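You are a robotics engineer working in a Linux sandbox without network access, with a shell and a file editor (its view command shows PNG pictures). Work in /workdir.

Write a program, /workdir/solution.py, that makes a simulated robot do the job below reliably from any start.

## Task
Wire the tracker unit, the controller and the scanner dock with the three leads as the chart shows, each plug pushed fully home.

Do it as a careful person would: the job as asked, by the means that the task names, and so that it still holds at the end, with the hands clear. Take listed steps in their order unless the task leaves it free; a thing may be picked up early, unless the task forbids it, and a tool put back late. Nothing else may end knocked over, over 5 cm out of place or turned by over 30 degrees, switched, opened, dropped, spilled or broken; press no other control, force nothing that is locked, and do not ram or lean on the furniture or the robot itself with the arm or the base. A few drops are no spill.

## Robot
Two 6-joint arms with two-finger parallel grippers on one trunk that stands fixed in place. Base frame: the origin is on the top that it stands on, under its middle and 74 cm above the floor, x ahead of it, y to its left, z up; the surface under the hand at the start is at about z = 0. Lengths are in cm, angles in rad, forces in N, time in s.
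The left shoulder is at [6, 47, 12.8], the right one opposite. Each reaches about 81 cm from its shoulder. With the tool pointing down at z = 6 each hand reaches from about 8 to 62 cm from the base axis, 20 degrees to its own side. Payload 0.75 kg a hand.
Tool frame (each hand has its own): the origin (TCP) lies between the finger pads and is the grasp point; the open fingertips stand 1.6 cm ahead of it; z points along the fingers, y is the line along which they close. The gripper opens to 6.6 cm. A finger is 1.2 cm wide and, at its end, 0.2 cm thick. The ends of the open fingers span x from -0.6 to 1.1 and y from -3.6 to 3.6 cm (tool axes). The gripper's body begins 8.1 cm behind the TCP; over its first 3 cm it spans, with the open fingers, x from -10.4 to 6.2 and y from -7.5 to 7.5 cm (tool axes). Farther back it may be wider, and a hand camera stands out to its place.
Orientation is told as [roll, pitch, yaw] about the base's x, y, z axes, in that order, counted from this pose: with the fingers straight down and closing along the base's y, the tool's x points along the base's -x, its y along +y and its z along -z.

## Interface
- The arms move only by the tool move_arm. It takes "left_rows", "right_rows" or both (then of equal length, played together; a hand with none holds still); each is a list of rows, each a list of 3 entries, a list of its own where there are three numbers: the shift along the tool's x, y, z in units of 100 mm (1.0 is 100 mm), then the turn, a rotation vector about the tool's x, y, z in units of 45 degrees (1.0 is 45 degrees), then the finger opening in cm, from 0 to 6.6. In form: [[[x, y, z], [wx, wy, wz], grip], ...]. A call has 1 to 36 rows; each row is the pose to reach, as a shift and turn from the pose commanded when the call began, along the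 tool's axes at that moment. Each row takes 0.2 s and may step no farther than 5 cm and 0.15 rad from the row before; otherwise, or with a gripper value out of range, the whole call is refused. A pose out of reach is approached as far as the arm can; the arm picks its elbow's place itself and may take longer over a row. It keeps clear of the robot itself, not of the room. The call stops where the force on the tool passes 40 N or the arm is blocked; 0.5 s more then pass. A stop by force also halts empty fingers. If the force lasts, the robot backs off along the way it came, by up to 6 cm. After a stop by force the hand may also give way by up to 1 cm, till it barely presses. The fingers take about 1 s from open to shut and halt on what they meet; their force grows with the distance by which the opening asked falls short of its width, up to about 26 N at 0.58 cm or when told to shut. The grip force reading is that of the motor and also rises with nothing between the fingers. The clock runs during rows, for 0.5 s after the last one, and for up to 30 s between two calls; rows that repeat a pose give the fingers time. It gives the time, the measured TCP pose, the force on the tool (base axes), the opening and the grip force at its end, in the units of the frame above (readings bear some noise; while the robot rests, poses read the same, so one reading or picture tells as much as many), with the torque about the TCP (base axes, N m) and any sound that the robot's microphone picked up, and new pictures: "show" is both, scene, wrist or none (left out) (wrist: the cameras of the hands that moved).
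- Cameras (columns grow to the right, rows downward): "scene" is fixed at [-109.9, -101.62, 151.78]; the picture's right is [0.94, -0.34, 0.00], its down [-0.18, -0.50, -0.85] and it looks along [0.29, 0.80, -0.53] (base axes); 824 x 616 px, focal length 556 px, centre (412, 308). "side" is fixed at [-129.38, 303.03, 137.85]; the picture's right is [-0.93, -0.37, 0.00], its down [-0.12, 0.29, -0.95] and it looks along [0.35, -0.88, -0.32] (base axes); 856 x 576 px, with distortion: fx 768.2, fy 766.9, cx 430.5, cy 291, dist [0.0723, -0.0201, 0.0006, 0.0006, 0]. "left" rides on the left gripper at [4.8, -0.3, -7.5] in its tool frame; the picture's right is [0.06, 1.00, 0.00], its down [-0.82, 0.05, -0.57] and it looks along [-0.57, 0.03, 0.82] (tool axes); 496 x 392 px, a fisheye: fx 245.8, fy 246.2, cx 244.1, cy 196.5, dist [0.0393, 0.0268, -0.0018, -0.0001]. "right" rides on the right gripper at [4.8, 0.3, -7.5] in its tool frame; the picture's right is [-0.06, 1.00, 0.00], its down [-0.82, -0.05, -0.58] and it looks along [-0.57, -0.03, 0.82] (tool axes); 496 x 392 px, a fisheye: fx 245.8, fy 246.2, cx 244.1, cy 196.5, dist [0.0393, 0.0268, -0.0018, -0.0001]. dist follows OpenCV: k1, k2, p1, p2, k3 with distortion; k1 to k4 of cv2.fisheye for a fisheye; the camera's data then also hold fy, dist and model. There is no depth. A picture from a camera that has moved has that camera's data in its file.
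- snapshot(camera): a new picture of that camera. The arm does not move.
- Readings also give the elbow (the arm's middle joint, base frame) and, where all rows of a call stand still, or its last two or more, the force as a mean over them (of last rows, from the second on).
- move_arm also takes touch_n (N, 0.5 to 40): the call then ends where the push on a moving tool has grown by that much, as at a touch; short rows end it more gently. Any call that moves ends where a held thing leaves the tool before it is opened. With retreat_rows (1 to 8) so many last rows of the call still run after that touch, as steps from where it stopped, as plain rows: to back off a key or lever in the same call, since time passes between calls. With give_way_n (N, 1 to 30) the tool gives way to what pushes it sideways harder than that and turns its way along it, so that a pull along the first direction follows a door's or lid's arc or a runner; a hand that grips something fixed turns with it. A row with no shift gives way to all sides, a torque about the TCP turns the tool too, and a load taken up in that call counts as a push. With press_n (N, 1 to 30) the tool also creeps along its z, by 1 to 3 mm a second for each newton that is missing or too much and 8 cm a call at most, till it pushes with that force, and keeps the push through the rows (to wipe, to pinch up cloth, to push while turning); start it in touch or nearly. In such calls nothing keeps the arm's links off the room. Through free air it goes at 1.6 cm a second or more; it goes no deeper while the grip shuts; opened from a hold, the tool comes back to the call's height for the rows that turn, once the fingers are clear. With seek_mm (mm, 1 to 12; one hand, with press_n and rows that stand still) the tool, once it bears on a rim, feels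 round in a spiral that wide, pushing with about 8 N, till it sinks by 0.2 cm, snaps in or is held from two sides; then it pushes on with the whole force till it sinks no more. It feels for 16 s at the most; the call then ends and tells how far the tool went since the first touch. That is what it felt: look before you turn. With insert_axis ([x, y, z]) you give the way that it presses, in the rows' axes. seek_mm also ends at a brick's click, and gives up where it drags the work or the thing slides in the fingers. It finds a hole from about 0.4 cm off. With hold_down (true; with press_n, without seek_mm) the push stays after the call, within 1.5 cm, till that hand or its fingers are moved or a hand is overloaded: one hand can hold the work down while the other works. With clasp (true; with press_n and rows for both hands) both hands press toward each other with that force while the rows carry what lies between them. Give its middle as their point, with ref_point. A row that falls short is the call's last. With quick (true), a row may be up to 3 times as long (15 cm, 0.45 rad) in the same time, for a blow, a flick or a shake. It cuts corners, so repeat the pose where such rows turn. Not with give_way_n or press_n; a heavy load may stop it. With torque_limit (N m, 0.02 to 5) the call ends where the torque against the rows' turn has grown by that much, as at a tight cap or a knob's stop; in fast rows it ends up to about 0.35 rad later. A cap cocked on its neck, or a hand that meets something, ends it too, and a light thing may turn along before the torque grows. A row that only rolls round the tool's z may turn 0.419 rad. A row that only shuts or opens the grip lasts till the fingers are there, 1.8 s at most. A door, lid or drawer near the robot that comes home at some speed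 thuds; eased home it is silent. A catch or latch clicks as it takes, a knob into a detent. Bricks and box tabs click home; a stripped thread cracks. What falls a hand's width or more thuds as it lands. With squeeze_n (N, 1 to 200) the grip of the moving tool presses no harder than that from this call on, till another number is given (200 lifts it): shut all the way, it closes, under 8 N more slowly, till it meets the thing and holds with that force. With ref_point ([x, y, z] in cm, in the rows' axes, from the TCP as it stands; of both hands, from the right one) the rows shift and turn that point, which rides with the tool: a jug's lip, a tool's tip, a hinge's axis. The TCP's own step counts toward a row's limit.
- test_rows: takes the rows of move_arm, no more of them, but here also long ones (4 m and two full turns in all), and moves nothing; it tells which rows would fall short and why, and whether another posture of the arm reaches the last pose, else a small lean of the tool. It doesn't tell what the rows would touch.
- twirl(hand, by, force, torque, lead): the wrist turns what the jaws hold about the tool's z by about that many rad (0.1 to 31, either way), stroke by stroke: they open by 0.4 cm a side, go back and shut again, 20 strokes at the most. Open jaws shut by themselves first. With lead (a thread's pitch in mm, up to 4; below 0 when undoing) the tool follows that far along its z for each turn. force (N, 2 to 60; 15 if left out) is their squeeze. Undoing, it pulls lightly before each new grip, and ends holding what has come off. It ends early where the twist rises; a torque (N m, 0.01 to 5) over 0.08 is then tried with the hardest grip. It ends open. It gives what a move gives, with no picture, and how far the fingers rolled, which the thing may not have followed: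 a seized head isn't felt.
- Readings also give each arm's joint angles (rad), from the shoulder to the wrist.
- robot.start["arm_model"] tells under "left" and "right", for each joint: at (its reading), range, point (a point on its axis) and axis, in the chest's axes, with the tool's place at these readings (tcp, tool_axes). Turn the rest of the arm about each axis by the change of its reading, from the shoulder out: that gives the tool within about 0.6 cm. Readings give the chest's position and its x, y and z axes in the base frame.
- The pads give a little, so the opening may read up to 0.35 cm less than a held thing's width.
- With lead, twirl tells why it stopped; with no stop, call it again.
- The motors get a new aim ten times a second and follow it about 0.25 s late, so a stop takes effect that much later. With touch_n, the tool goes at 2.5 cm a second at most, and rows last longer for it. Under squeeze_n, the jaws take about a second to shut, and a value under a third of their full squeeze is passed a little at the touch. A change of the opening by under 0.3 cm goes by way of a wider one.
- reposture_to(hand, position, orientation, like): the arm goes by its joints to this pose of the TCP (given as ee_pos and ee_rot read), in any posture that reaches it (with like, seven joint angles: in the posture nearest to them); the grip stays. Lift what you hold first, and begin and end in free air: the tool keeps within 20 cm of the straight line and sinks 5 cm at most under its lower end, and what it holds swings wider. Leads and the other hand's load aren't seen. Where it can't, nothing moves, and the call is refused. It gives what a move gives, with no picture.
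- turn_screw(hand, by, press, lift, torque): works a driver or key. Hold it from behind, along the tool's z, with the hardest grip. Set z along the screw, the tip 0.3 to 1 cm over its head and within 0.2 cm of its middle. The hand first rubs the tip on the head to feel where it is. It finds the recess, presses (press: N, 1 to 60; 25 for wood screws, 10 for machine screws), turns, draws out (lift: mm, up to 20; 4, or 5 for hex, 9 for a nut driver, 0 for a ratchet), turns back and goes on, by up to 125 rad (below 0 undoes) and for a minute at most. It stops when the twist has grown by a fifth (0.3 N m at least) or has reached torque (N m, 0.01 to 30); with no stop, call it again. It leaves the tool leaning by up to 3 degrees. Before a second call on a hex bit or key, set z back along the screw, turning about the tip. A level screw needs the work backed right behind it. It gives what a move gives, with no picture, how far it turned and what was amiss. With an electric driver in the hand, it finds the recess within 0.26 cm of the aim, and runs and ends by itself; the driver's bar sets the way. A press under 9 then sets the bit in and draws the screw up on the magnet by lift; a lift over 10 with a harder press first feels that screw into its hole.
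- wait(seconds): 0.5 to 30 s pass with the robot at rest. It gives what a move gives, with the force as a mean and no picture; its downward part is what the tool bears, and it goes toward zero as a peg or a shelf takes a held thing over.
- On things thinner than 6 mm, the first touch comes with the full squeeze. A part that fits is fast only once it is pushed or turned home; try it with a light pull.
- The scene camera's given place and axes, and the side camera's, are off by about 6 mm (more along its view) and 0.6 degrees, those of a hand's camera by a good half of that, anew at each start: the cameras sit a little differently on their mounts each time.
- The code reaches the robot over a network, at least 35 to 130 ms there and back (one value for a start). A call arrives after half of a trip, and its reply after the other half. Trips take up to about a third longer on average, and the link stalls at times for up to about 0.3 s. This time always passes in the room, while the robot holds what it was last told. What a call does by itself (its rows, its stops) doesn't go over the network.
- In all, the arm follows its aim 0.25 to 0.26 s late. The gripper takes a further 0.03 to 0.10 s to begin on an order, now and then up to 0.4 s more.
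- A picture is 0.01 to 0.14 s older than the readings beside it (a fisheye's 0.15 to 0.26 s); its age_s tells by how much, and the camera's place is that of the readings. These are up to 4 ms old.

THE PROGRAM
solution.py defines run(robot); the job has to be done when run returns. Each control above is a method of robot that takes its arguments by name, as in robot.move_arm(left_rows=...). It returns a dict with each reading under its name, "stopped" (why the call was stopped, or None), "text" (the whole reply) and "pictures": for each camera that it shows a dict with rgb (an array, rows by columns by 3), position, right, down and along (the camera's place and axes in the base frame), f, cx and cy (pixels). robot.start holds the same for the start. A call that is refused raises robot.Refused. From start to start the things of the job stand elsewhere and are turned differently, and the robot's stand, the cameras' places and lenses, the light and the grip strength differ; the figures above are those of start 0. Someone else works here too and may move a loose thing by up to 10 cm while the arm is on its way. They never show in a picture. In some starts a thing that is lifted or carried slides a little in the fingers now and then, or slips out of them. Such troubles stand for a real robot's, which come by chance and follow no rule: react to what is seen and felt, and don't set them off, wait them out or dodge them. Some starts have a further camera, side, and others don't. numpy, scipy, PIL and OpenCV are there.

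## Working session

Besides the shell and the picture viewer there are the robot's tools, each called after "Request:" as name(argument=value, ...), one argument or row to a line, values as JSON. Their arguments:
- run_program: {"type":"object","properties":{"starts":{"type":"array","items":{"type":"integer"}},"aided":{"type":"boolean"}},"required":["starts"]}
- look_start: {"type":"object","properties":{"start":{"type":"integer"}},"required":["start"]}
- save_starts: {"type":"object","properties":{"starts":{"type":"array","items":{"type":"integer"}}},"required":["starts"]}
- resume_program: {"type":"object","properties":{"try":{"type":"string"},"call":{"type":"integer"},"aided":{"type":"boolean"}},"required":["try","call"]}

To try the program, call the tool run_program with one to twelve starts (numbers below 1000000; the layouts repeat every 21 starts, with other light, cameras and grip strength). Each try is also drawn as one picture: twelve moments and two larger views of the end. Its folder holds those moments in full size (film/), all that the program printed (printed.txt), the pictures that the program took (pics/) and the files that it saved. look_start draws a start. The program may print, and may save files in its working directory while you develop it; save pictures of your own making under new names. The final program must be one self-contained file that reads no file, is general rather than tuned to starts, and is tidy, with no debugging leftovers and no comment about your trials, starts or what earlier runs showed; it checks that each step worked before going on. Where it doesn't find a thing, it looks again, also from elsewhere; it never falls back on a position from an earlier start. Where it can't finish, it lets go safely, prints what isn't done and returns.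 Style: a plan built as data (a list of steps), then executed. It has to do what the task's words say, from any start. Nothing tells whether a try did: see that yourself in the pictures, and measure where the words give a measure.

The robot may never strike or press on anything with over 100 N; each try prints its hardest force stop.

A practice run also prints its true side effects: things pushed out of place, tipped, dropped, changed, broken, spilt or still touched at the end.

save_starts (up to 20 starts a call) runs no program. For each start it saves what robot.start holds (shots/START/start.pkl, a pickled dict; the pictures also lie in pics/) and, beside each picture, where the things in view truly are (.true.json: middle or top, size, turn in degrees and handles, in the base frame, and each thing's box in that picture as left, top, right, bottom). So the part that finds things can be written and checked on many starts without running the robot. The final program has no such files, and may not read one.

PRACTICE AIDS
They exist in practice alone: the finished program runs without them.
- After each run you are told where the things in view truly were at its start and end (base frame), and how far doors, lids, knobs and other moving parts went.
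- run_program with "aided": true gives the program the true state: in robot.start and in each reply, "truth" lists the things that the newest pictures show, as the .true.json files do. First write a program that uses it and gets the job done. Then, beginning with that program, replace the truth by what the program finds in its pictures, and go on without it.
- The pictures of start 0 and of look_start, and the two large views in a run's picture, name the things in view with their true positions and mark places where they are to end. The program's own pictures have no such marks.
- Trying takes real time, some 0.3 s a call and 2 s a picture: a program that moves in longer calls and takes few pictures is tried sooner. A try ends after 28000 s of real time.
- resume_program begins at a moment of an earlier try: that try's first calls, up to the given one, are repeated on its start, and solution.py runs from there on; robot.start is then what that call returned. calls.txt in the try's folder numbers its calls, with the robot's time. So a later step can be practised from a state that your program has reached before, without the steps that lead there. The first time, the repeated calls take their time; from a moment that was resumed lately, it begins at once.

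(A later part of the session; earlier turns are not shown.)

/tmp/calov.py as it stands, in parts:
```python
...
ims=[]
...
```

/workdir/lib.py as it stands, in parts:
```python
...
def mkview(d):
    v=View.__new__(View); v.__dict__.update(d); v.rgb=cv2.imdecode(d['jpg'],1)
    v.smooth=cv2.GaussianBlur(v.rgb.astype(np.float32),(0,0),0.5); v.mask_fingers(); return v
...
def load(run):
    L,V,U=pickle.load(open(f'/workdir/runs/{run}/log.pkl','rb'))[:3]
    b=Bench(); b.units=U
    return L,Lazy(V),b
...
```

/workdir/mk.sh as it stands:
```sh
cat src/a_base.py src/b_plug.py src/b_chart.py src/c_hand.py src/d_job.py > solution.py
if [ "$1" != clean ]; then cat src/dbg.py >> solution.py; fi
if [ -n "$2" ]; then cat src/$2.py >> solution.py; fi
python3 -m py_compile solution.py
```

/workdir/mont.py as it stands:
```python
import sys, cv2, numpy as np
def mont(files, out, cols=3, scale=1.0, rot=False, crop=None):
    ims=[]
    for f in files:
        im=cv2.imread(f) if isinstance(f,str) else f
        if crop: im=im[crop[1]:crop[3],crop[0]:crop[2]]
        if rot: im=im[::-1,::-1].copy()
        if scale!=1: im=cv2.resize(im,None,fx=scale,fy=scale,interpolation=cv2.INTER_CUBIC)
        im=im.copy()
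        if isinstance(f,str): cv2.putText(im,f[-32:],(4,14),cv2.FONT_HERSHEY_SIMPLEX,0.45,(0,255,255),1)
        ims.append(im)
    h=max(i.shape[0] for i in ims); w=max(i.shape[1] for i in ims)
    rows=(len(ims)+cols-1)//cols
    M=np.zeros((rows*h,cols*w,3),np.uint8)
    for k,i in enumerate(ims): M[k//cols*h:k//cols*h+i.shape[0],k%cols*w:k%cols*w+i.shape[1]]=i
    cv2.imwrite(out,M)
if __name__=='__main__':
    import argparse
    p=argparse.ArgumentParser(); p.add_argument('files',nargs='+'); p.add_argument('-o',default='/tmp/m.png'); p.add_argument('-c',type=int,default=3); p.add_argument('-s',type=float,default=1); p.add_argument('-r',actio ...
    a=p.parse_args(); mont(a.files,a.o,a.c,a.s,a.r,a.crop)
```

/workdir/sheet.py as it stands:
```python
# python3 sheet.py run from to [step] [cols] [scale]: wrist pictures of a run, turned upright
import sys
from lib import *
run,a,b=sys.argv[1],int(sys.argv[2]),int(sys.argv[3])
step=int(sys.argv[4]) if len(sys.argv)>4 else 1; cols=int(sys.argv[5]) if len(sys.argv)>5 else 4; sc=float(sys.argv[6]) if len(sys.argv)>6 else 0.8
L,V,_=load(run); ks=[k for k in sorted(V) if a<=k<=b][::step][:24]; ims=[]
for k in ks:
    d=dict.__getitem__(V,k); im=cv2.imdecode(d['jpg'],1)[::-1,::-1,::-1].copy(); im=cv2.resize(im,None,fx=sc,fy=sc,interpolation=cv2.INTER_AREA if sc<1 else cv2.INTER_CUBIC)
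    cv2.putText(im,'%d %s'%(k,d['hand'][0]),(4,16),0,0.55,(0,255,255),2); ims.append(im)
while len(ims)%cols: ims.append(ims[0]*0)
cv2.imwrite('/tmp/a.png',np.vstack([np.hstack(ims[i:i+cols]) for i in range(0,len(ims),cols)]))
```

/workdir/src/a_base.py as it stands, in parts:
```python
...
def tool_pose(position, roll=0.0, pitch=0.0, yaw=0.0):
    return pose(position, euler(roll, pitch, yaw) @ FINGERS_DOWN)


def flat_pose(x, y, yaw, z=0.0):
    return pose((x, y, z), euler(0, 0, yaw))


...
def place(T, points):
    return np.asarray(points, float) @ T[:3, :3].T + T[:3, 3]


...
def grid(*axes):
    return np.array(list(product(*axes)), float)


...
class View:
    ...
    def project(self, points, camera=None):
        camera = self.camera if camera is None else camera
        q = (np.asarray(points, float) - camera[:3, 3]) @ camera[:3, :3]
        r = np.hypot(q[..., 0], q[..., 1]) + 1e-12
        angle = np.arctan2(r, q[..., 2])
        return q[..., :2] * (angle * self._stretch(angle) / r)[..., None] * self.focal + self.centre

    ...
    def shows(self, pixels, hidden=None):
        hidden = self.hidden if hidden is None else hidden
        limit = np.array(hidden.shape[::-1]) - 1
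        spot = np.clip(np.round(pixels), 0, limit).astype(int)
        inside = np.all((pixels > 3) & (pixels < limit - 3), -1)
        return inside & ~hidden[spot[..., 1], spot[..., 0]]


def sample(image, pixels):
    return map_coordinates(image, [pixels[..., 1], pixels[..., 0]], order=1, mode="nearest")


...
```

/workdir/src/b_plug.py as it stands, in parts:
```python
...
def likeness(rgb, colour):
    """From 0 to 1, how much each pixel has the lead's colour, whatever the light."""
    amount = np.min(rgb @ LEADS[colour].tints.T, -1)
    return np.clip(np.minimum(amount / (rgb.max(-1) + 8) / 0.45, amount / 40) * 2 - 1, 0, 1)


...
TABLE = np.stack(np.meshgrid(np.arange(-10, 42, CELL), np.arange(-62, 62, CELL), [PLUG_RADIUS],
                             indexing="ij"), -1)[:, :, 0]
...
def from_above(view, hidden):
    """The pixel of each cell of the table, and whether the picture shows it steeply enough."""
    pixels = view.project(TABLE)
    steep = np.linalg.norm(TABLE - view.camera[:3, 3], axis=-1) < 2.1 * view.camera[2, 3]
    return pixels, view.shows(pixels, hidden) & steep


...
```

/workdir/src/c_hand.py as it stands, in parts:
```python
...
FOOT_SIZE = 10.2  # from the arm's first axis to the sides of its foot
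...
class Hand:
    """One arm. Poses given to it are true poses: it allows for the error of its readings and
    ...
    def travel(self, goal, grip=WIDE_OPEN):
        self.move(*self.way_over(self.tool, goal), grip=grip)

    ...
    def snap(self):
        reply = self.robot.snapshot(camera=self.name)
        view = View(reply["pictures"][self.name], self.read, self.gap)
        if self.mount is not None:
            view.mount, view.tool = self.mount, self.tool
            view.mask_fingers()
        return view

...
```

View /tmp/b.png

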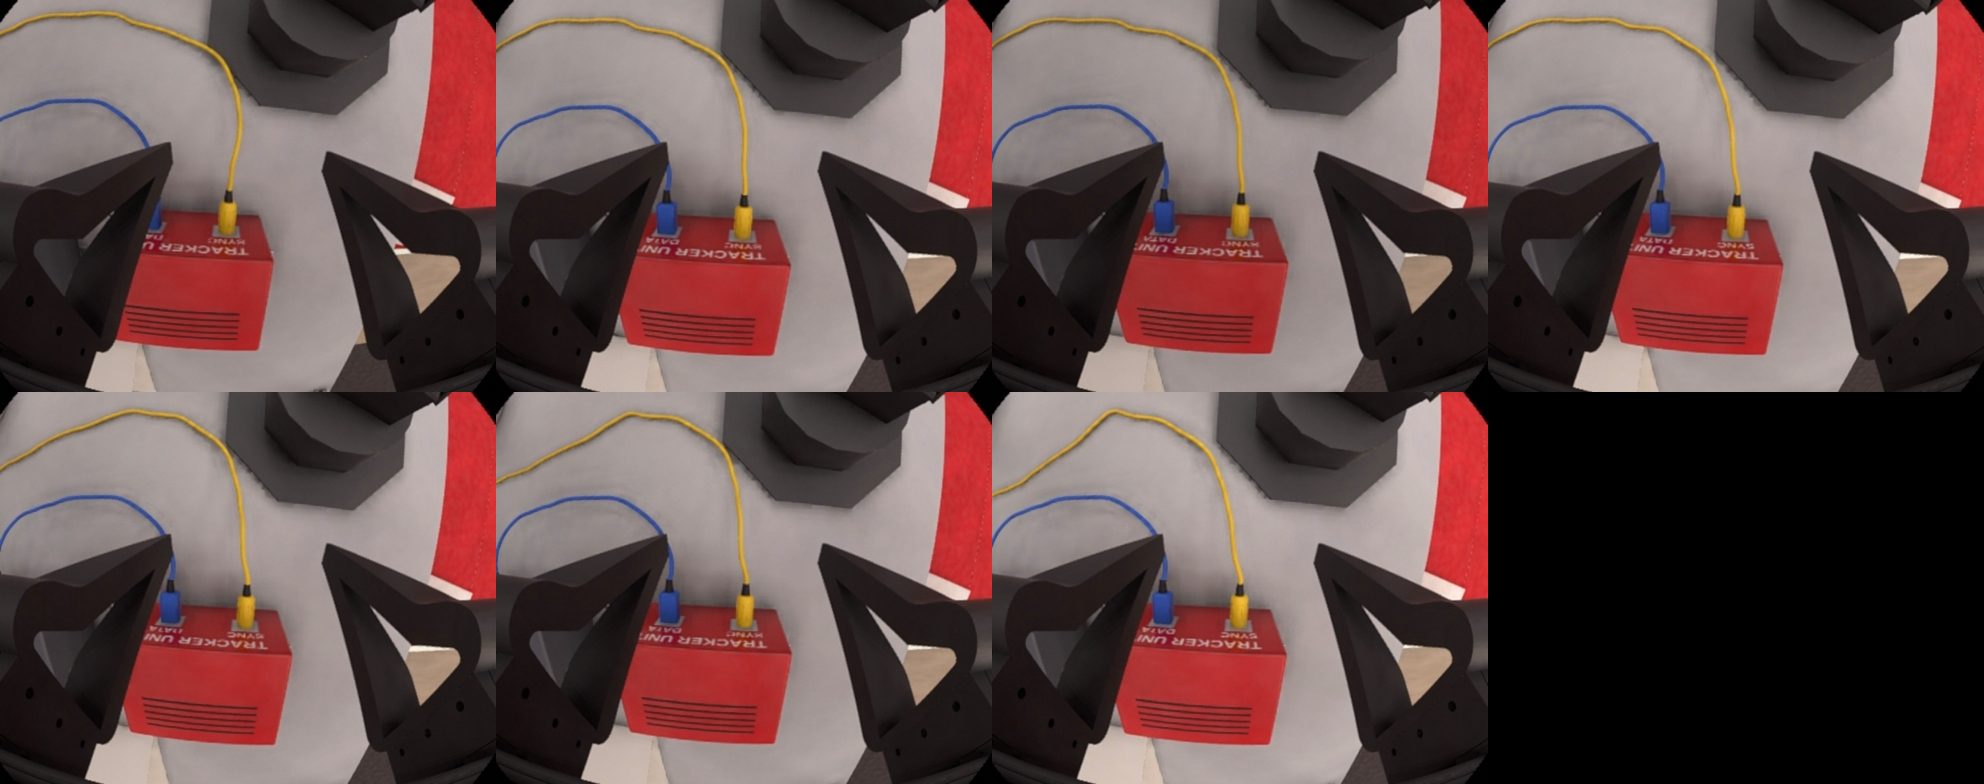

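```bash
cd /workdir; cat > /tmp/foot2.py <<'E'
import sys; sys.path.insert(0,'/workdir')
from lib import *
D=pickle.load(open('/tmp/foot.pkl','rb'))
def foot_shift(view,shoulder,Z):
    sides=[flat_pose(*shoulder,k*np.pi/4,Z) for k in range(8)]
    shifts=grid(*[np.arange(-2.5,2.51,0.1)]*2,[0])
    inner,outer=(view.project(np.concatenate([place(T,grid([FOOT_SIZE+k],np.linspace(-3.5,3.5,8),[0])) for T in sides])+shifts[:,None]) for k in (-0.25,0.25))
    light=np.log(view.smooth.max(2)+10)
    score=(np.clip(sample(light,outer)-sample(light,inner),-0.8,0.8)*view.shows(inner)*view.shows(outer)).sum(1)
    return shifts[np.argmax(score)],score.max()
R=[]
for d in D:
    v=mkview(d[5]); s=1 if d[5]['hand']=='left' else -1; sh=np.array([6.01,47*s+0.02])
    px,shown=from_above(v,v.hidden); colour='yellow' if d[2] in('SYNC','TRIGGER') else 'blue' if d[2]=='DATA' else 'green'
    cable=TABLE[(sample(likeness(v.smooth,colour),px)*shown)>0.5]
    row=[]
    for Z in (0,0.8,2):
        t,sc=foot_shift(v,sh,Z)
        x,y=np.abs((cable-t)[:,:2]-sh).T; f=np.sort(np.max([x,y,(x+y)/2**.5],0)-FOOT_SIZE)
        row+=[t[0],t[1]*s,sc,f[2] if len(f)>2 else 99]
    R.append((d[:4],np.array(row)))
A=np.array([r[1] for r in R]); print(np.median(A,0),A.std(0),A.min(0),A.max(0))
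for r in sorted(R,key=lambda r:r[1][7])[:75]: print(*r[0],r[1].round(2))
print()
for r in sorted(R,key=lambda r:r[1][6])[:10]: print(*r[0],r[1].round(2))
E
python3 /tmp/foot2.py
```

```text
[ 0.1    0.    15.397  8.586  0.1   -0.2   19.245  8.284  0.1   -0.9   17.336  7.81 ] [0.566 0.435 1.652 4.793 0.559 0.432 2.009 4.716 0.557 0.455 1.635 4.637] [-1.4   -0.9   11.523 -1.708 -1.4   -1.3   12.949 -1.778 -1.4   -1.9   12.307 -2.07 ] [ 1.5    1.1   20.536 20.319  1.5    0.7   22.659 20.107  1.5    0.1   20.215 19.612]
024_start26 395 SYNC -2.07 [-0.4   0.2  14.17 -1.64 -0.3   0.1  17.23 -1.78 -0.5  -0.4  15.47 -1.99]
024_start26 413 SYNC -2.07 [-0.3   0.2  14.36 -1.71 -0.3   0.1  18.05 -1.78 -0.4  -0.4  16.14 -2.06]
028_start60 2322 TRIGGER -0.81 [ 1.3  -0.   15.12 -1.59  1.2  -0.2  18.41 -1.67  1.2  -0.6  15.6  -2.07]
028_start60 2341 TRIGGER -0.81 [ 1.3  -0.   15.4  -1.59  1.2  -0.2  18.3  -1.67  1.2  -0.6  15.25 -2.07]
025_start62 357 SYNC -1.35 [ 0.   -0.5  14.89 -1.53  0.   -0.5  19.49 -1.53 -0.1  -0.9  17.88 -1.61]
028_start83 372 SYNC -1.38 [ 0.1  -0.3  16.74 -1.46  0.1  -0.4  21.2  -1.53  0.   -0.9  18.17 -1.64]
023_start20 207 SYNC -0.71 [ 0.   -0.5  14.33 -0.96  0.   -0.6  17.45 -0.96  0.   -1.   17.22 -0.96]
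025_start48 483 SYNC 0.22 [ 0.2  -0.1  14.8   0.02  0.6  -0.9  16.13 -0.82  0.6  -1.5  14.79 -1.25]
024_start27 495 SYNC 0.25 [ 0.1  -0.3  14.82 -0.05  0.3  -0.8  14.6  -0.54  0.5  -1.5  15.86 -1.18]
025_start37 371 SYNC -0.13 [ 0.5   0.7  14.27  0.02  0.7   0.   15.97 -0.43  0.8  -0.7  14.92 -1.  ]
028_start90 501 SYNC 0.23 [ 0.3  -0.1  15.33 -0.05  0.3  -0.6  15.03 -0.4   0.5  -1.4  15.23 -1.11]
027_start42 455 SYNC 0.43 [ 1.3   0.4  16.22 -0.05  1.3   0.   20.88 -0.33  1.3  -0.6  18.02 -0.75]
024_start26 438 SYNC -0.83 [-0.6   0.7  15.37  0.1  -0.5   0.3  15.92 -0.26 -0.3  -0.6  13.79 -1.04]
024_start41 441 SYNC 0.22 [ 0.   -0.4  14.47 -0.05  0.   -0.6  17.41 -0.19 -0.2  -1.   14.12 -0.33]
024_start41 446 SYNC 0.22 [ 0.   -0.4  14.39 -0.05  0.   -0.6  17.1  -0.19 -0.2  -1.1  14.1  -0.4 ]
028_start89 379 SYNC -0.84 [-0.5   0.6  15.48 -0.05 -0.6   0.3  17.66 -0.19 -0.6   0.   13.76 -0.4 ]
027_start68 413 SYNC -0.67 [-0.4   0.4  16.29 -0.08 -0.4   0.3  20.66 -0.15 -0.4  -0.1  15.86 -0.43]
028_start60 2381 TRIGGER 0.96 [ 1.2  -0.   17.07  0.07  1.2  -0.3  20.28 -0.14  1.1  -0.6  16.73 -0.29]
024_start41 451 SYNC 0.22 [ 0.   -0.5  14.2  -0.12 -0.1  -0.6  17.46 -0.12 -0.2  -1.1  14.52 -0.4 ]
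027_start68 439 SYNC -0.49 [-0.4   0.3  16.36  0.02 -0.3   0.2  20.4  -0.12 -0.4  -0.3  17.   -0.4 ]
024_start27 522 SYNC 0.78 [ 0.4  -0.5  14.4   0.13  0.3  -0.9  19.39 -0.08  0.3  -1.3  14.44 -0.36]
024_start27 548 SYNC 0.96 [ 0.5  -0.9  15.87 -0.05  0.5  -0.9  19.81 -0.05  0.4  -1.4  17.88 -0.33]
024_start41 436 SYNC 0.22 [ 0.   -0.5  14.59  0.06  0.   -0.6  18.22 -0.01 -0.1  -1.   13.85 -0.22]
024_start41 431 SYNC 0.22 [-0.1  -0.6  13.56  0.06 -0.1  -0.6  17.44  0.06 -0.2  -1.1  14.71 -0.22]
028_start89 504 SYNC -0.31 [-0.3   0.3  14.95  0.13 -0.3   0.2  18.27  0.06 -0.4  -0.3  16.59 -0.22]
024_start21 496 SYNC 0.94 [ 1.4  -0.1  13.65  0.06  1.4  -0.1  17.47  0.06  1.3  -0.6  16.94 -0.22]
025_start47 391 SYNC -0.12 [-0.2   0.3  14.86  0.24 -0.2   0.2  18.29  0.17 -0.3  -0.4  15.92 -0.19]
027_start68 464 SYNC -0.14 [-0.3   0.3  15.4   0.31 -0.3   0.2  19.31  0.24 -0.3  -0.3  17.66 -0.12]
028_start89 477 SYNC -0.13 [-0.3   0.3  15.13  0.31 -0.3   0.2  18.57  0.24 -0.4  -0.3  17.05 -0.05]
027_start57 548 SYNC 1.29 [ 1.1  -0.3  13.91  0.31  1.1  -0.3  17.76  0.31  1.   -0.9  16.99 -0.05]
028_start89 405 SYNC 0.05 [-0.3   0.2  15.16  0.41 -0.3   0.1  18.78  0.34 -0.4  -0.5  16.59 -0.01]
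025_start36 589 SYNC 1.47 [ 1.2  -0.2  14.96  0.48  1.2  -0.3  18.69  0.41  1.   -0.8  17.4   0.2 ]
027_start68 486 SYNC 0.22 [-0.3   0.2  14.94  0.59 -0.3   0.2  19.35  0.59 -0.2  -0.4  17.38  0.1 ]
027_start68 513 SYNC 0.04 [-0.3   0.2  16.    0.59 -0.3   0.2  19.6   0.59 -0.3  -0.4  17.09  0.17]
028_start89 429 SYNC 0.22 [-0.3   0.3  14.65  0.66 -0.3   0.2  18.28  0.59 -0.4  -0.3  16.35  0.31]
028_start69 461 SYNC 1.47 [ 0.4  -0.9  14.88  0.56  0.3  -0.9  18.77  0.63  0.3  -1.5  17.06  0.2 ]
027_start69 1026 SYNC 1.64 [ 0.5  -0.7  15.79  0.8   0.5  -0.9  19.44  0.66  0.4  -1.4  15.77  0.38]
024_start28 425 TRIGGER 1.27 [ 0.1  -0.6  15.13  0.77  0.1  -0.7  19.4   0.7   0.1  -1.1  16.56  0.42]
027_start68 540 SYNC 0.39 [-0.3   0.2  14.97  0.77 -0.3   0.2  18.78  0.77 -0.4  -0.3  17.54  0.48]
028_start89 455 SYNC 0.4 [-0.3   0.3  14.92  0.87 -0.3   0.2  17.89  0.77 -0.4  -0.4  16.25  0.41]
025_start37 395 SYNC 1.46 [ 0.7   0.   14.45  0.98  0.7  -0.1  17.64  0.91  0.6  -0.5  16.96  0.7 ]
028_start83 401 SYNC 1.28 [ 0.1  -0.3  17.29  1.01  0.1  -0.4  21.08  0.94  0.   -0.9  18.22  0.66]
028_start58 465 SYNC 1.46 [ 0.6  -0.1  14.99  0.98  0.6  -0.1  19.32  0.98  0.5  -0.6  16.74  0.7 ]
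024_start22 435 SYNC 1.47 [-0.3  -0.8  15.37  1.12 -0.3  -0.9  18.74  1.05 -0.4  -1.4  16.98  0.77]
028_start90 529 SYNC 2.17 [ 0.5  -0.9  16.18  1.19  0.6  -1.   19.55  1.05  0.4  -1.5  17.08  0.84]
025_start47 417 SYNC 0.76 [-0.2   0.3  14.48  1.12 -0.2   0.2  17.12  1.05 -0.3  -0.4  15.44  0.7 ]
025_start39 421 TRIGGER 1.79 [ 1.    0.3  15.59  1.3   1.   -0.   19.6   1.09  1.   -0.4  16.08  0.81]
025_start62 388 SYNC 1.47 [ 0.   -0.4  16.14  1.19  0.   -0.5  20.17  1.12 -0.1  -1.   17.06  0.84]
023_start20 228 SYNC 1.64 [ 0.   -0.5  14.65  1.3   0.   -0.6  18.16  1.23 -0.1  -1.1  16.74  0.94]
024_start26 462 SYNC 0.94 [-0.3   0.2  15.04  1.3  -0.3   0.1  17.45  1.23 -0.4  -0.5  15.8   0.87]
028_start55 478 TRIGGER 1.28 [ 0.1   0.1  16.35  1.27  0.1   0.1  20.68  1.27  0.1  -0.3  17.67  0.99]
025_start48 511 SYNC 2.29 [ 0.6  -0.8  15.87  1.37  0.6  -0.9  19.86  1.3   0.4  -1.4  16.44  1.09]
028_start56 472 SYNC 1.63 [ 0.4  -0.1  15.49  1.3   0.4  -0.1  19.53  1.3   0.3  -0.6  18.    1.01]
028_start89 532 SYNC 0.75 [-0.3   0.3  14.62  1.37 -0.3   0.2  18.41  1.3  -0.4  -0.3  16.23  1.01]
027_start43 495 SYNC 1.81 [-0.3  -0.9  14.52  1.4  -0.3  -0.9  17.27  1.4  -0.4  -1.5  16.71  1.05]
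024_start38 556 TRIGGER 1.64 [ 0.3   0.2  15.51  1.55  0.2  -0.   18.59  1.48  0.2  -0.4  15.55  1.2 ]
027_start51 504 SYNC 1.3 [-0.4   0.   14.51  1.58 -0.4  -0.1  17.87  1.51 -0.5  -0.7  15.94  1.16]
025_start34 431 TRIGGER 1.47 [ 0.1   0.1  14.62  1.62  0.1  -0.   18.95  1.55  0.1  -0.4  15.93  1.27]
023_start13 187 TRIGGER 1.62 [ 0.1   0.1  14.24  1.62  0.1   0.1  17.64  1.62  0.1  -0.4  14.82  1.27]
027_start68 571 SYNC 1.45 [-0.4   0.2  15.5   1.9  -0.3   0.1  19.36  1.76 -0.5  -0.4  16.94  1.55]
028_start54 476 SYNC 1.81 [-0.2   0.   13.18  1.97 -0.2  -0.1  15.72  1.9  -0.3  -0.5  17.84  1.69]
025_start47 454 SYNC 1.47 [-0.2   0.3  14.25  2.   -0.2   0.2  17.34  1.93 -0.3  -0.2  15.55  1.72]
027_start49 390 TRIGGER 2.51 [ 0.   -0.6  15.05  2.08  0.   -0.8  18.37  1.94  0.   -1.2  16.35  1.66]
027_start44 431 TRIGGER 1.47 [-0.6   0.5  17.02  2.22 -0.6   0.2  21.31  2.01 -0.6  -0.2  16.32  1.73]
025_start33 503 SYNC 2.0 [-0.1  -0.2  14.05  2.11 -0.1  -0.2  18.09  2.11 -0.2  -0.6  16.02  1.9 ]
028_start61 433 TRIGGER 1.97 [-0.4   0.3  16.59  2.47 -0.3  -0.1  21.75  2.12 -0.4  -0.4  17.76  1.98]
027_start69 489 SYNC 2.88 [ 0.4  -0.9  14.77  2.15  0.3  -0.9  18.03  2.22  0.3  -1.4  17.81  1.86]
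024_start30 493 SYNC 1.99 [-0.5  -0.1  14.06  2.29 -0.5  -0.2  17.36  2.22 -0.5  -0.8  14.56  1.79]
027_start42 480 SYNC 3.26 [ 1.3   0.   17.59  2.32  1.3  -0.1  22.39  2.25  1.2  -0.6  19.09  1.97]
024_start24 508 SYNC 1.62 [-0.4   0.6  15.16  2.36 -0.4   0.5  18.99  2.29 -0.4   0.1  17.24  2.  ]
025_start35 450 SYNC 2.71 [ 0.4  -0.2  14.96  2.29  0.3  -0.2  19.12  2.36  0.3  -0.7  16.59  2.  ]
028_start59 558 TRIGGER 2.36 [ 0.4   0.3  16.17  2.44  0.4   0.2  20.56  2.37  0.2  -0.4  16.86  2.08]
025_start40 425 TRIGGER 2.0 [-0.3   0.1  16.09  2.44 -0.3  -0.   21.28  2.37 -0.3  -0.4  17.8   2.08]
024_start25 479 SYNC 2.53 [-0.3  -0.4  14.13  2.46 -0.3  -0.4  17.45  2.46 -0.3  -0.9  15.94  2.11]
027_start45 490 SYNC 1.83 [-0.5   0.5  14.07  2.53 -0.5   0.4  18.34  2.46 -0.6   0.   16.09  2.25]

028_start89 377 DATA 10.12 [-0.7   1.1  12.27 11.41 -0.6   0.3  12.95 10.77 -0.6  -0.2  12.31 10.42]
028_start90 499 DATA 11.72 [ 0.2   0.   13.47 11.59  0.6  -1.2  13.91 10.45  0.6  -1.8  12.82 10.03]
024_start41 439 DATA 11.01 [ 0.3  -0.6  11.52 10.38  0.   -0.7  14.54 10.53 -0.1  -1.4  14.18 10.1 ]
024_start27 495 SYNC 0.25 [ 0.1  -0.3  14.82 -0.05  0.3  -0.8  14.6  -0.54  0.5  -1.5  15.86 -1.18]
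024_start41 434 DATA 11.01 [-0.1  -0.5  12.1  10.74  0.   -0.8  14.71 10.45 -0.1  -1.4  14.   10.1 ]
024_start41 449 DATA 11.01 [ 0.1  -0.4  11.59 10.67  0.   -0.7  14.73 10.53 -0.1  -1.4  14.12 10.1 ]
024_start27 493 DATA 11.56 [ 0.1   0.1  13.26 11.55  0.6  -1.2  14.79 10.28  0.6  -1.8  14.58  9.85]
024_start41 444 DATA 11.01 [ 0.   -0.4  11.93 10.74  0.   -0.8  14.89 10.45 -0.1  -1.5  13.92 10.03]
024_start41 429 DATA 11.01 [ 0.   -0.5  11.96 10.67  0.   -0.8  14.96 10.45 -0.1  -1.5  14.03 10.03]
028_start90 501 SYNC 0.23 [ 0.3  -0.1  15.33 -0.05  0.3  -0.6  15.03 -0.4   0.5  -1.4  15.23 -1.11]
```

```bash
cd /workdir; tail -5 runs/028_start69/calls.txt; ls runs/028_start69/pics | tail -12; python3 -c "
from PIL import Image
print(Image.open('runs/028_start69/film.png').size, Image.open('runs/028_start69/film/11_698s.png').size)"; python3 sheet.py 028_start69 459 490 1 4 1
```

```text
482 691.1 s move_arm
483 691.1 s snapshot
484 692.9 s move_arm
485 694.5 s move_arm
486 697.7 s move_arm
512_right.json
512_right.png
517_left.json
517_left.png
520_left.json
520_left.png
523_left.json
523_left.png
527_right.json
527_right.png
530_right.json
530_right.png
(1280, 1000) (640, 400)
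```

View /workdir/runs/028_start69/film.png

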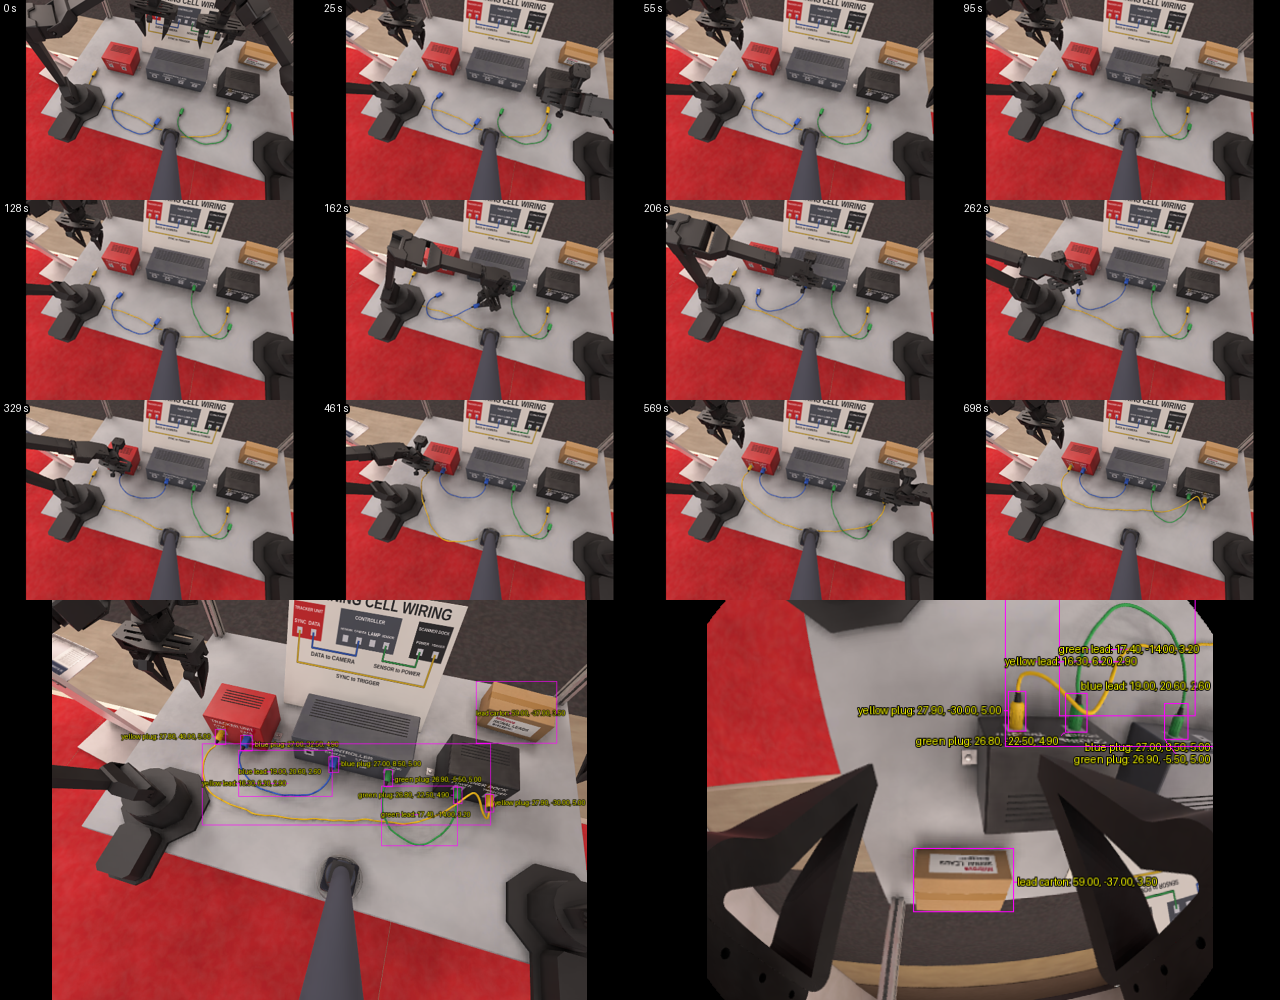

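View /tmp/a.png

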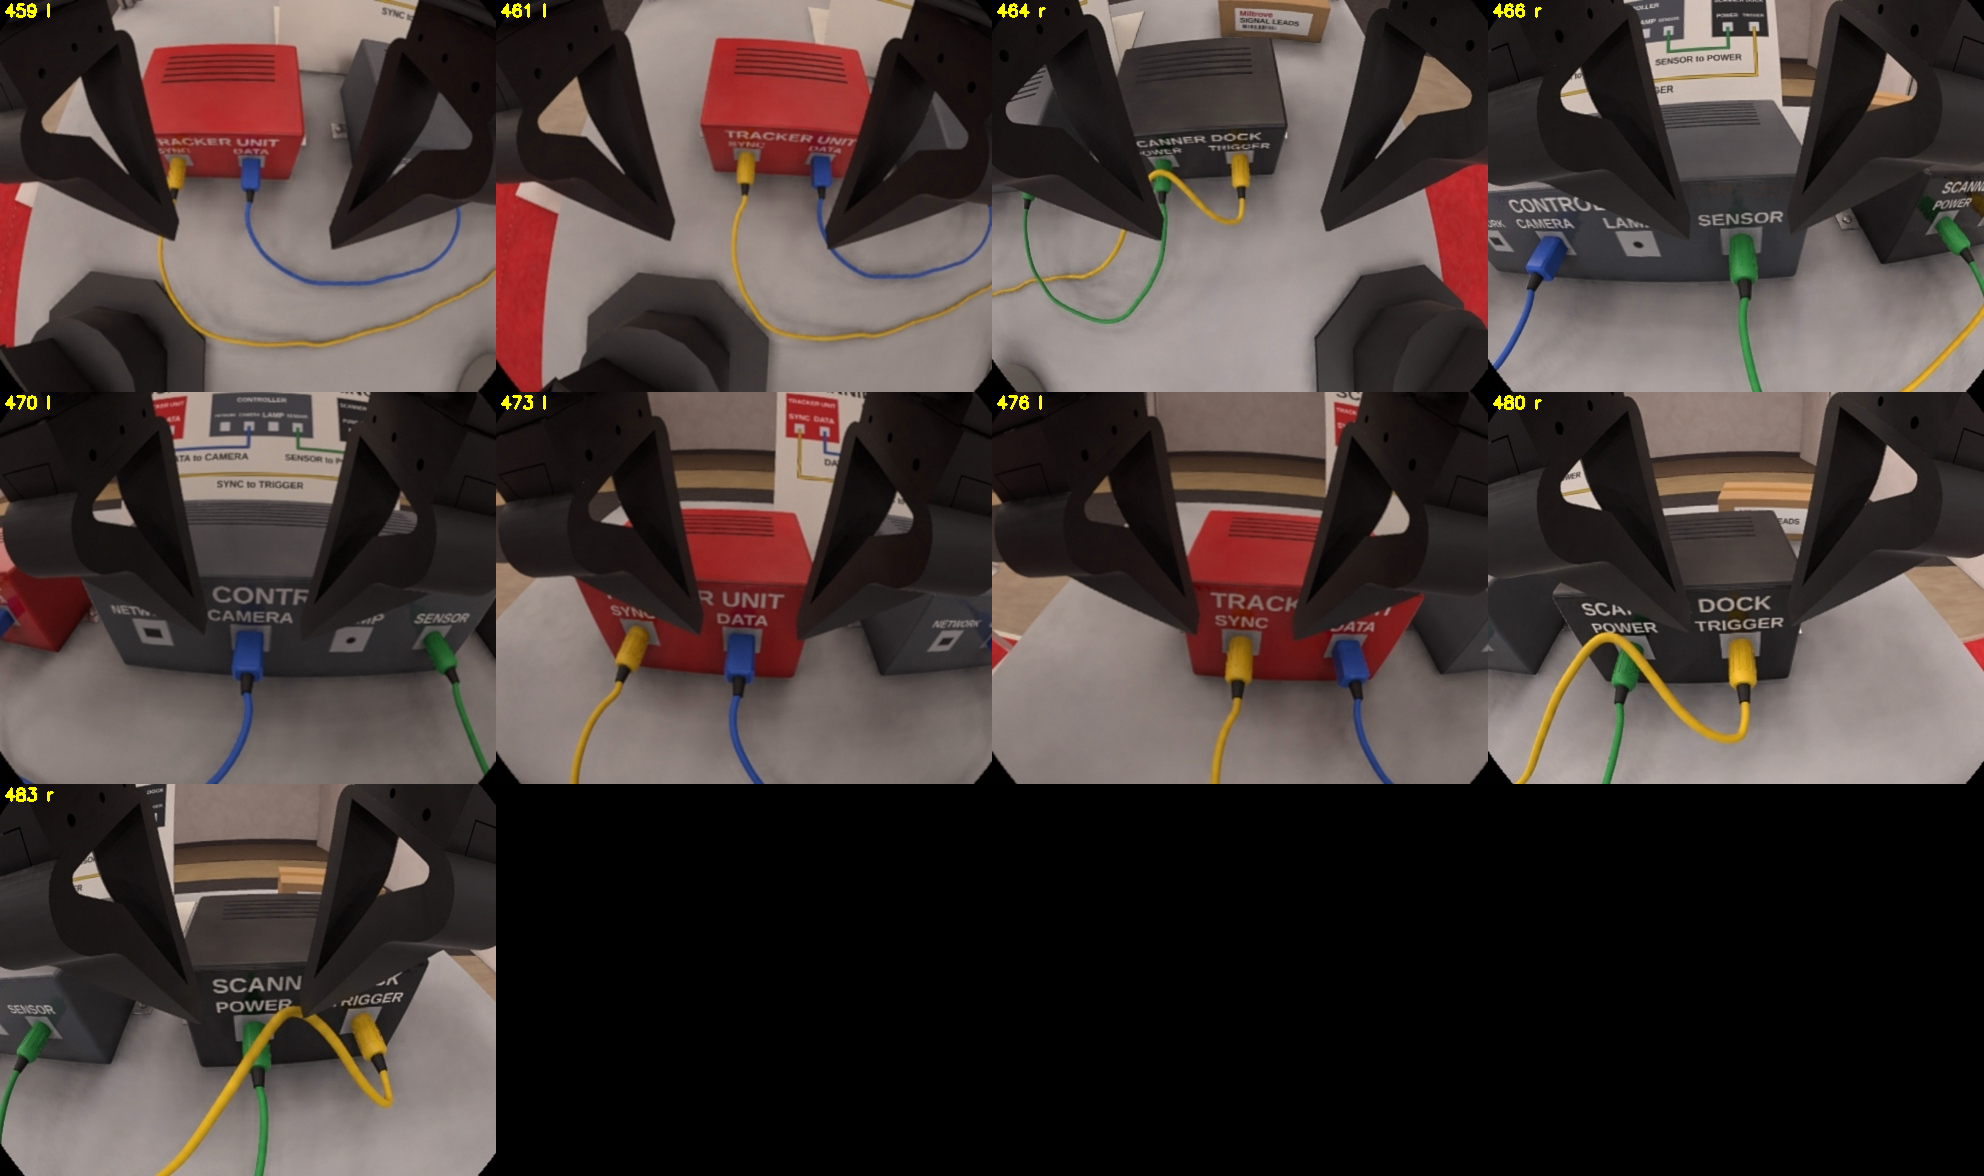

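```bash
cd /workdir; cat src/exp10.py src/exp11.py src/exp9.py; cp solution.py /tmp/solution_028.py; cat > solution.py <<'E'
def run(robot):
    robot.wait(seconds=20)
E
```

```text
_cg=Job.choose_grasp
TOWED=set()
def cg(j,name,margin):
    if j.wiring[name]=='yellow' and name not in TOWED:
        TOWED.add(name); return None
    return _cg(j,name,margin)
Job.choose_grasp=cg
def make_plan(job): return [Step('connect',n) for n in ('SYNC','TRIGGER')]

FOOT_MARGIN=3.0
def make_plan(job): return [Step(a,n) for a in ('connect','clear','check') for n in ('TRIGGER','SYNC')]

def run(robot):
    import re
    h=Hand(robot,'left'); o=Hand(robot,'right')
    o.travel(o.rest); h.travel(h.rest)
    f=open('map.txt','w'); first=True
    for op in (2.0,4.0,6.6):
      h.set_grip(op)
      for az in (-54,0):
        a=np.radians(az); u=np.array([np.cos(a),np.sin(a),0])
        for pitch in (-0.55,-0.3,0,0.3,0.6,0.9):
            row=[]
            for rel in (0,30,60,90,120,180,-30,-60,-90):
                def T(r):
                    return pose(np.r_[h.shoulder,0.8]+r*u,euler(0,0,a+np.radians(rel)))@grasp_pose(pitch,0)
                rs=np.linspace(21,11,26)
                poses=h.way_over(h.read,T(24)); poses=[poses[k] for k in np.linspace(0,len(poses)-1,10).round().astype(int)]+[T(r) for r in rs]
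                t=robot.test_rows(**h._rows(poses))['text']
                if first: print(t); first=False
                m=re.search(r'rows? (\d+)',t)
                k=int(m.group(1))-11 if m and 'fall short' in t else 26
                why='J' if 'joint' in t.split('\n')[0] else ' '
                row.append(('%5.1f'%rs[k-1] if k>0 else '  >21')+why)
            print(op,az,'%5.2f'%pitch,' '.join(row),file=f,flush=True)
```

Request:
resume_program(
  try="028_start69",
  call=486,
)

```text
start 69: the program ran to its end; ended at 718 s after 1 calls; force stops 0; side effects: yellow lead is still touched; picture: runs/029_start69/film.png
truly, at the start (base frame, cm): blue lead middle [2.7, 21.8, 0.4]; blue plug middle [14.7, 30.4, 0.8], turned -109.0 degrees; blue plug middle [6.8, 7.6, 0.8], turned -109.0 degrees; green lead middle [5.9, -12.9, 0.4]; green plug middle [14.8, -2.5, 0.8], turned -99.0 degrees; green plug middle [13.5, -25.6, 0.8], turned -100.0 degrees; yellow lead middle [8.0, 13.1, 0.3]; yellow plug middle [24.5, 49.5, 0.8], turned -91.0 degrees; yellow plug middle [22.9, -24.5, 0.8], turned -94.0 degrees; wiring chart middle [56.4, 8.5, 13.3], turned -90.0 degrees
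truly, at the end (base frame, cm): blue lead middle [19.0, 20.5, 2.6]; blue plug middle [27.0, 32.5, 4.9], turned -90.0 degrees; blue plug middle [27.0, 8.5, 5.0], turned -90.0 degrees; green lead middle [17.5, -13.9, 3.1]; green plug middle [26.9, -5.5, 5.0], turned -91.0 degrees; green plug middle [26.8, -22.5, 4.9], turned -89.0 degrees; yellow lead middle [16.9, 6.2, 2.8]; yellow plug middle [27.9, 40.0, 5.0], turned -90.0 degrees; yellow plug middle [27.9, -30.0, 5.0], turned -90.0 degrees; lead carton middle [59.0, -37.0, 3.5], turned -96.0 degrees
```

```bash
cd /workdir; cat > src/exp13.py <<'E'

def run(robot):
    h=Hand(robot,'left'); ims=[]
    for p,pitch,yaw in (((19,40,13),0.3,0),((20,33,8),0.5,-0.8),((10,27,7),0.5,-1.5),((22,45,8),0.5,0.6)):
        try:
            h.travel(tool_pose(p,0,pitch,yaw))
        except Trouble as t: print(t)
        ims.append(cv2.resize(h.snap().rgb[::-1,::-1,::-1],None,fx=2,fy=2,interpolation=cv2.INTER_CUBIC))
    h.travel(h.rest)
    cv2.imwrite('foot.png',np.vstack([np.hstack(ims[:2]),np.hstack(ims[2:])]))
E
sh mk.sh clean exp13
```

```text
(no output)
```

Request:
resume_program(
  try="028_start69",
  call=486,
)

```text
start 69: the program ran to its end; ended at 719 s after 9 calls; force stops 0; side effects: yellow lead is still touched; picture: runs/030_start69/film.png
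truly, at the start (base frame, cm): blue lead middle [2.7, 21.8, 0.4]; blue plug middle [14.7, 30.4, 0.8], turned -109.0 degrees; blue plug middle [6.8, 7.6, 0.8], turned -109.0 degrees; green lead middle [5.9, -12.9, 0.4]; green plug middle [14.8, -2.5, 0.8], turned -99.0 degrees; green plug middle [13.5, -25.6, 0.8], turned -100.0 degrees; yellow lead middle [8.0, 13.1, 0.3]; yellow plug middle [24.5, 49.5, 0.8], turned -91.0 degrees; yellow plug middle [22.9, -24.5, 0.8], turned -94.0 degrees; wiring chart middle [56.4, 8.5, 13.3], turned -90.0 degrees
truly, at the end (base frame, cm): blue lead middle [19.0, 20.5, 2.6]; blue plug middle [27.0, 32.5, 4.9], turned -90.0 degrees; blue plug middle [27.0, 8.5, 5.0], turned -90.0 degrees; green lead middle [17.5, -13.9, 3.1]; green plug middle [26.9, -5.5, 5.0], turned -91.0 degrees; green plug middle [26.8, -22.5, 4.9], turned -89.0 degrees; yellow lead middle [16.9, 6.2, 2.8]; yellow plug middle [27.9, 40.0, 5.0], turned -90.0 degrees; yellow plug middle [27.9, -30.0, 5.0], turned -90.0 degrees; lead carton middle [59.0, -37.0, 3.5], turned -96.0 degrees
```

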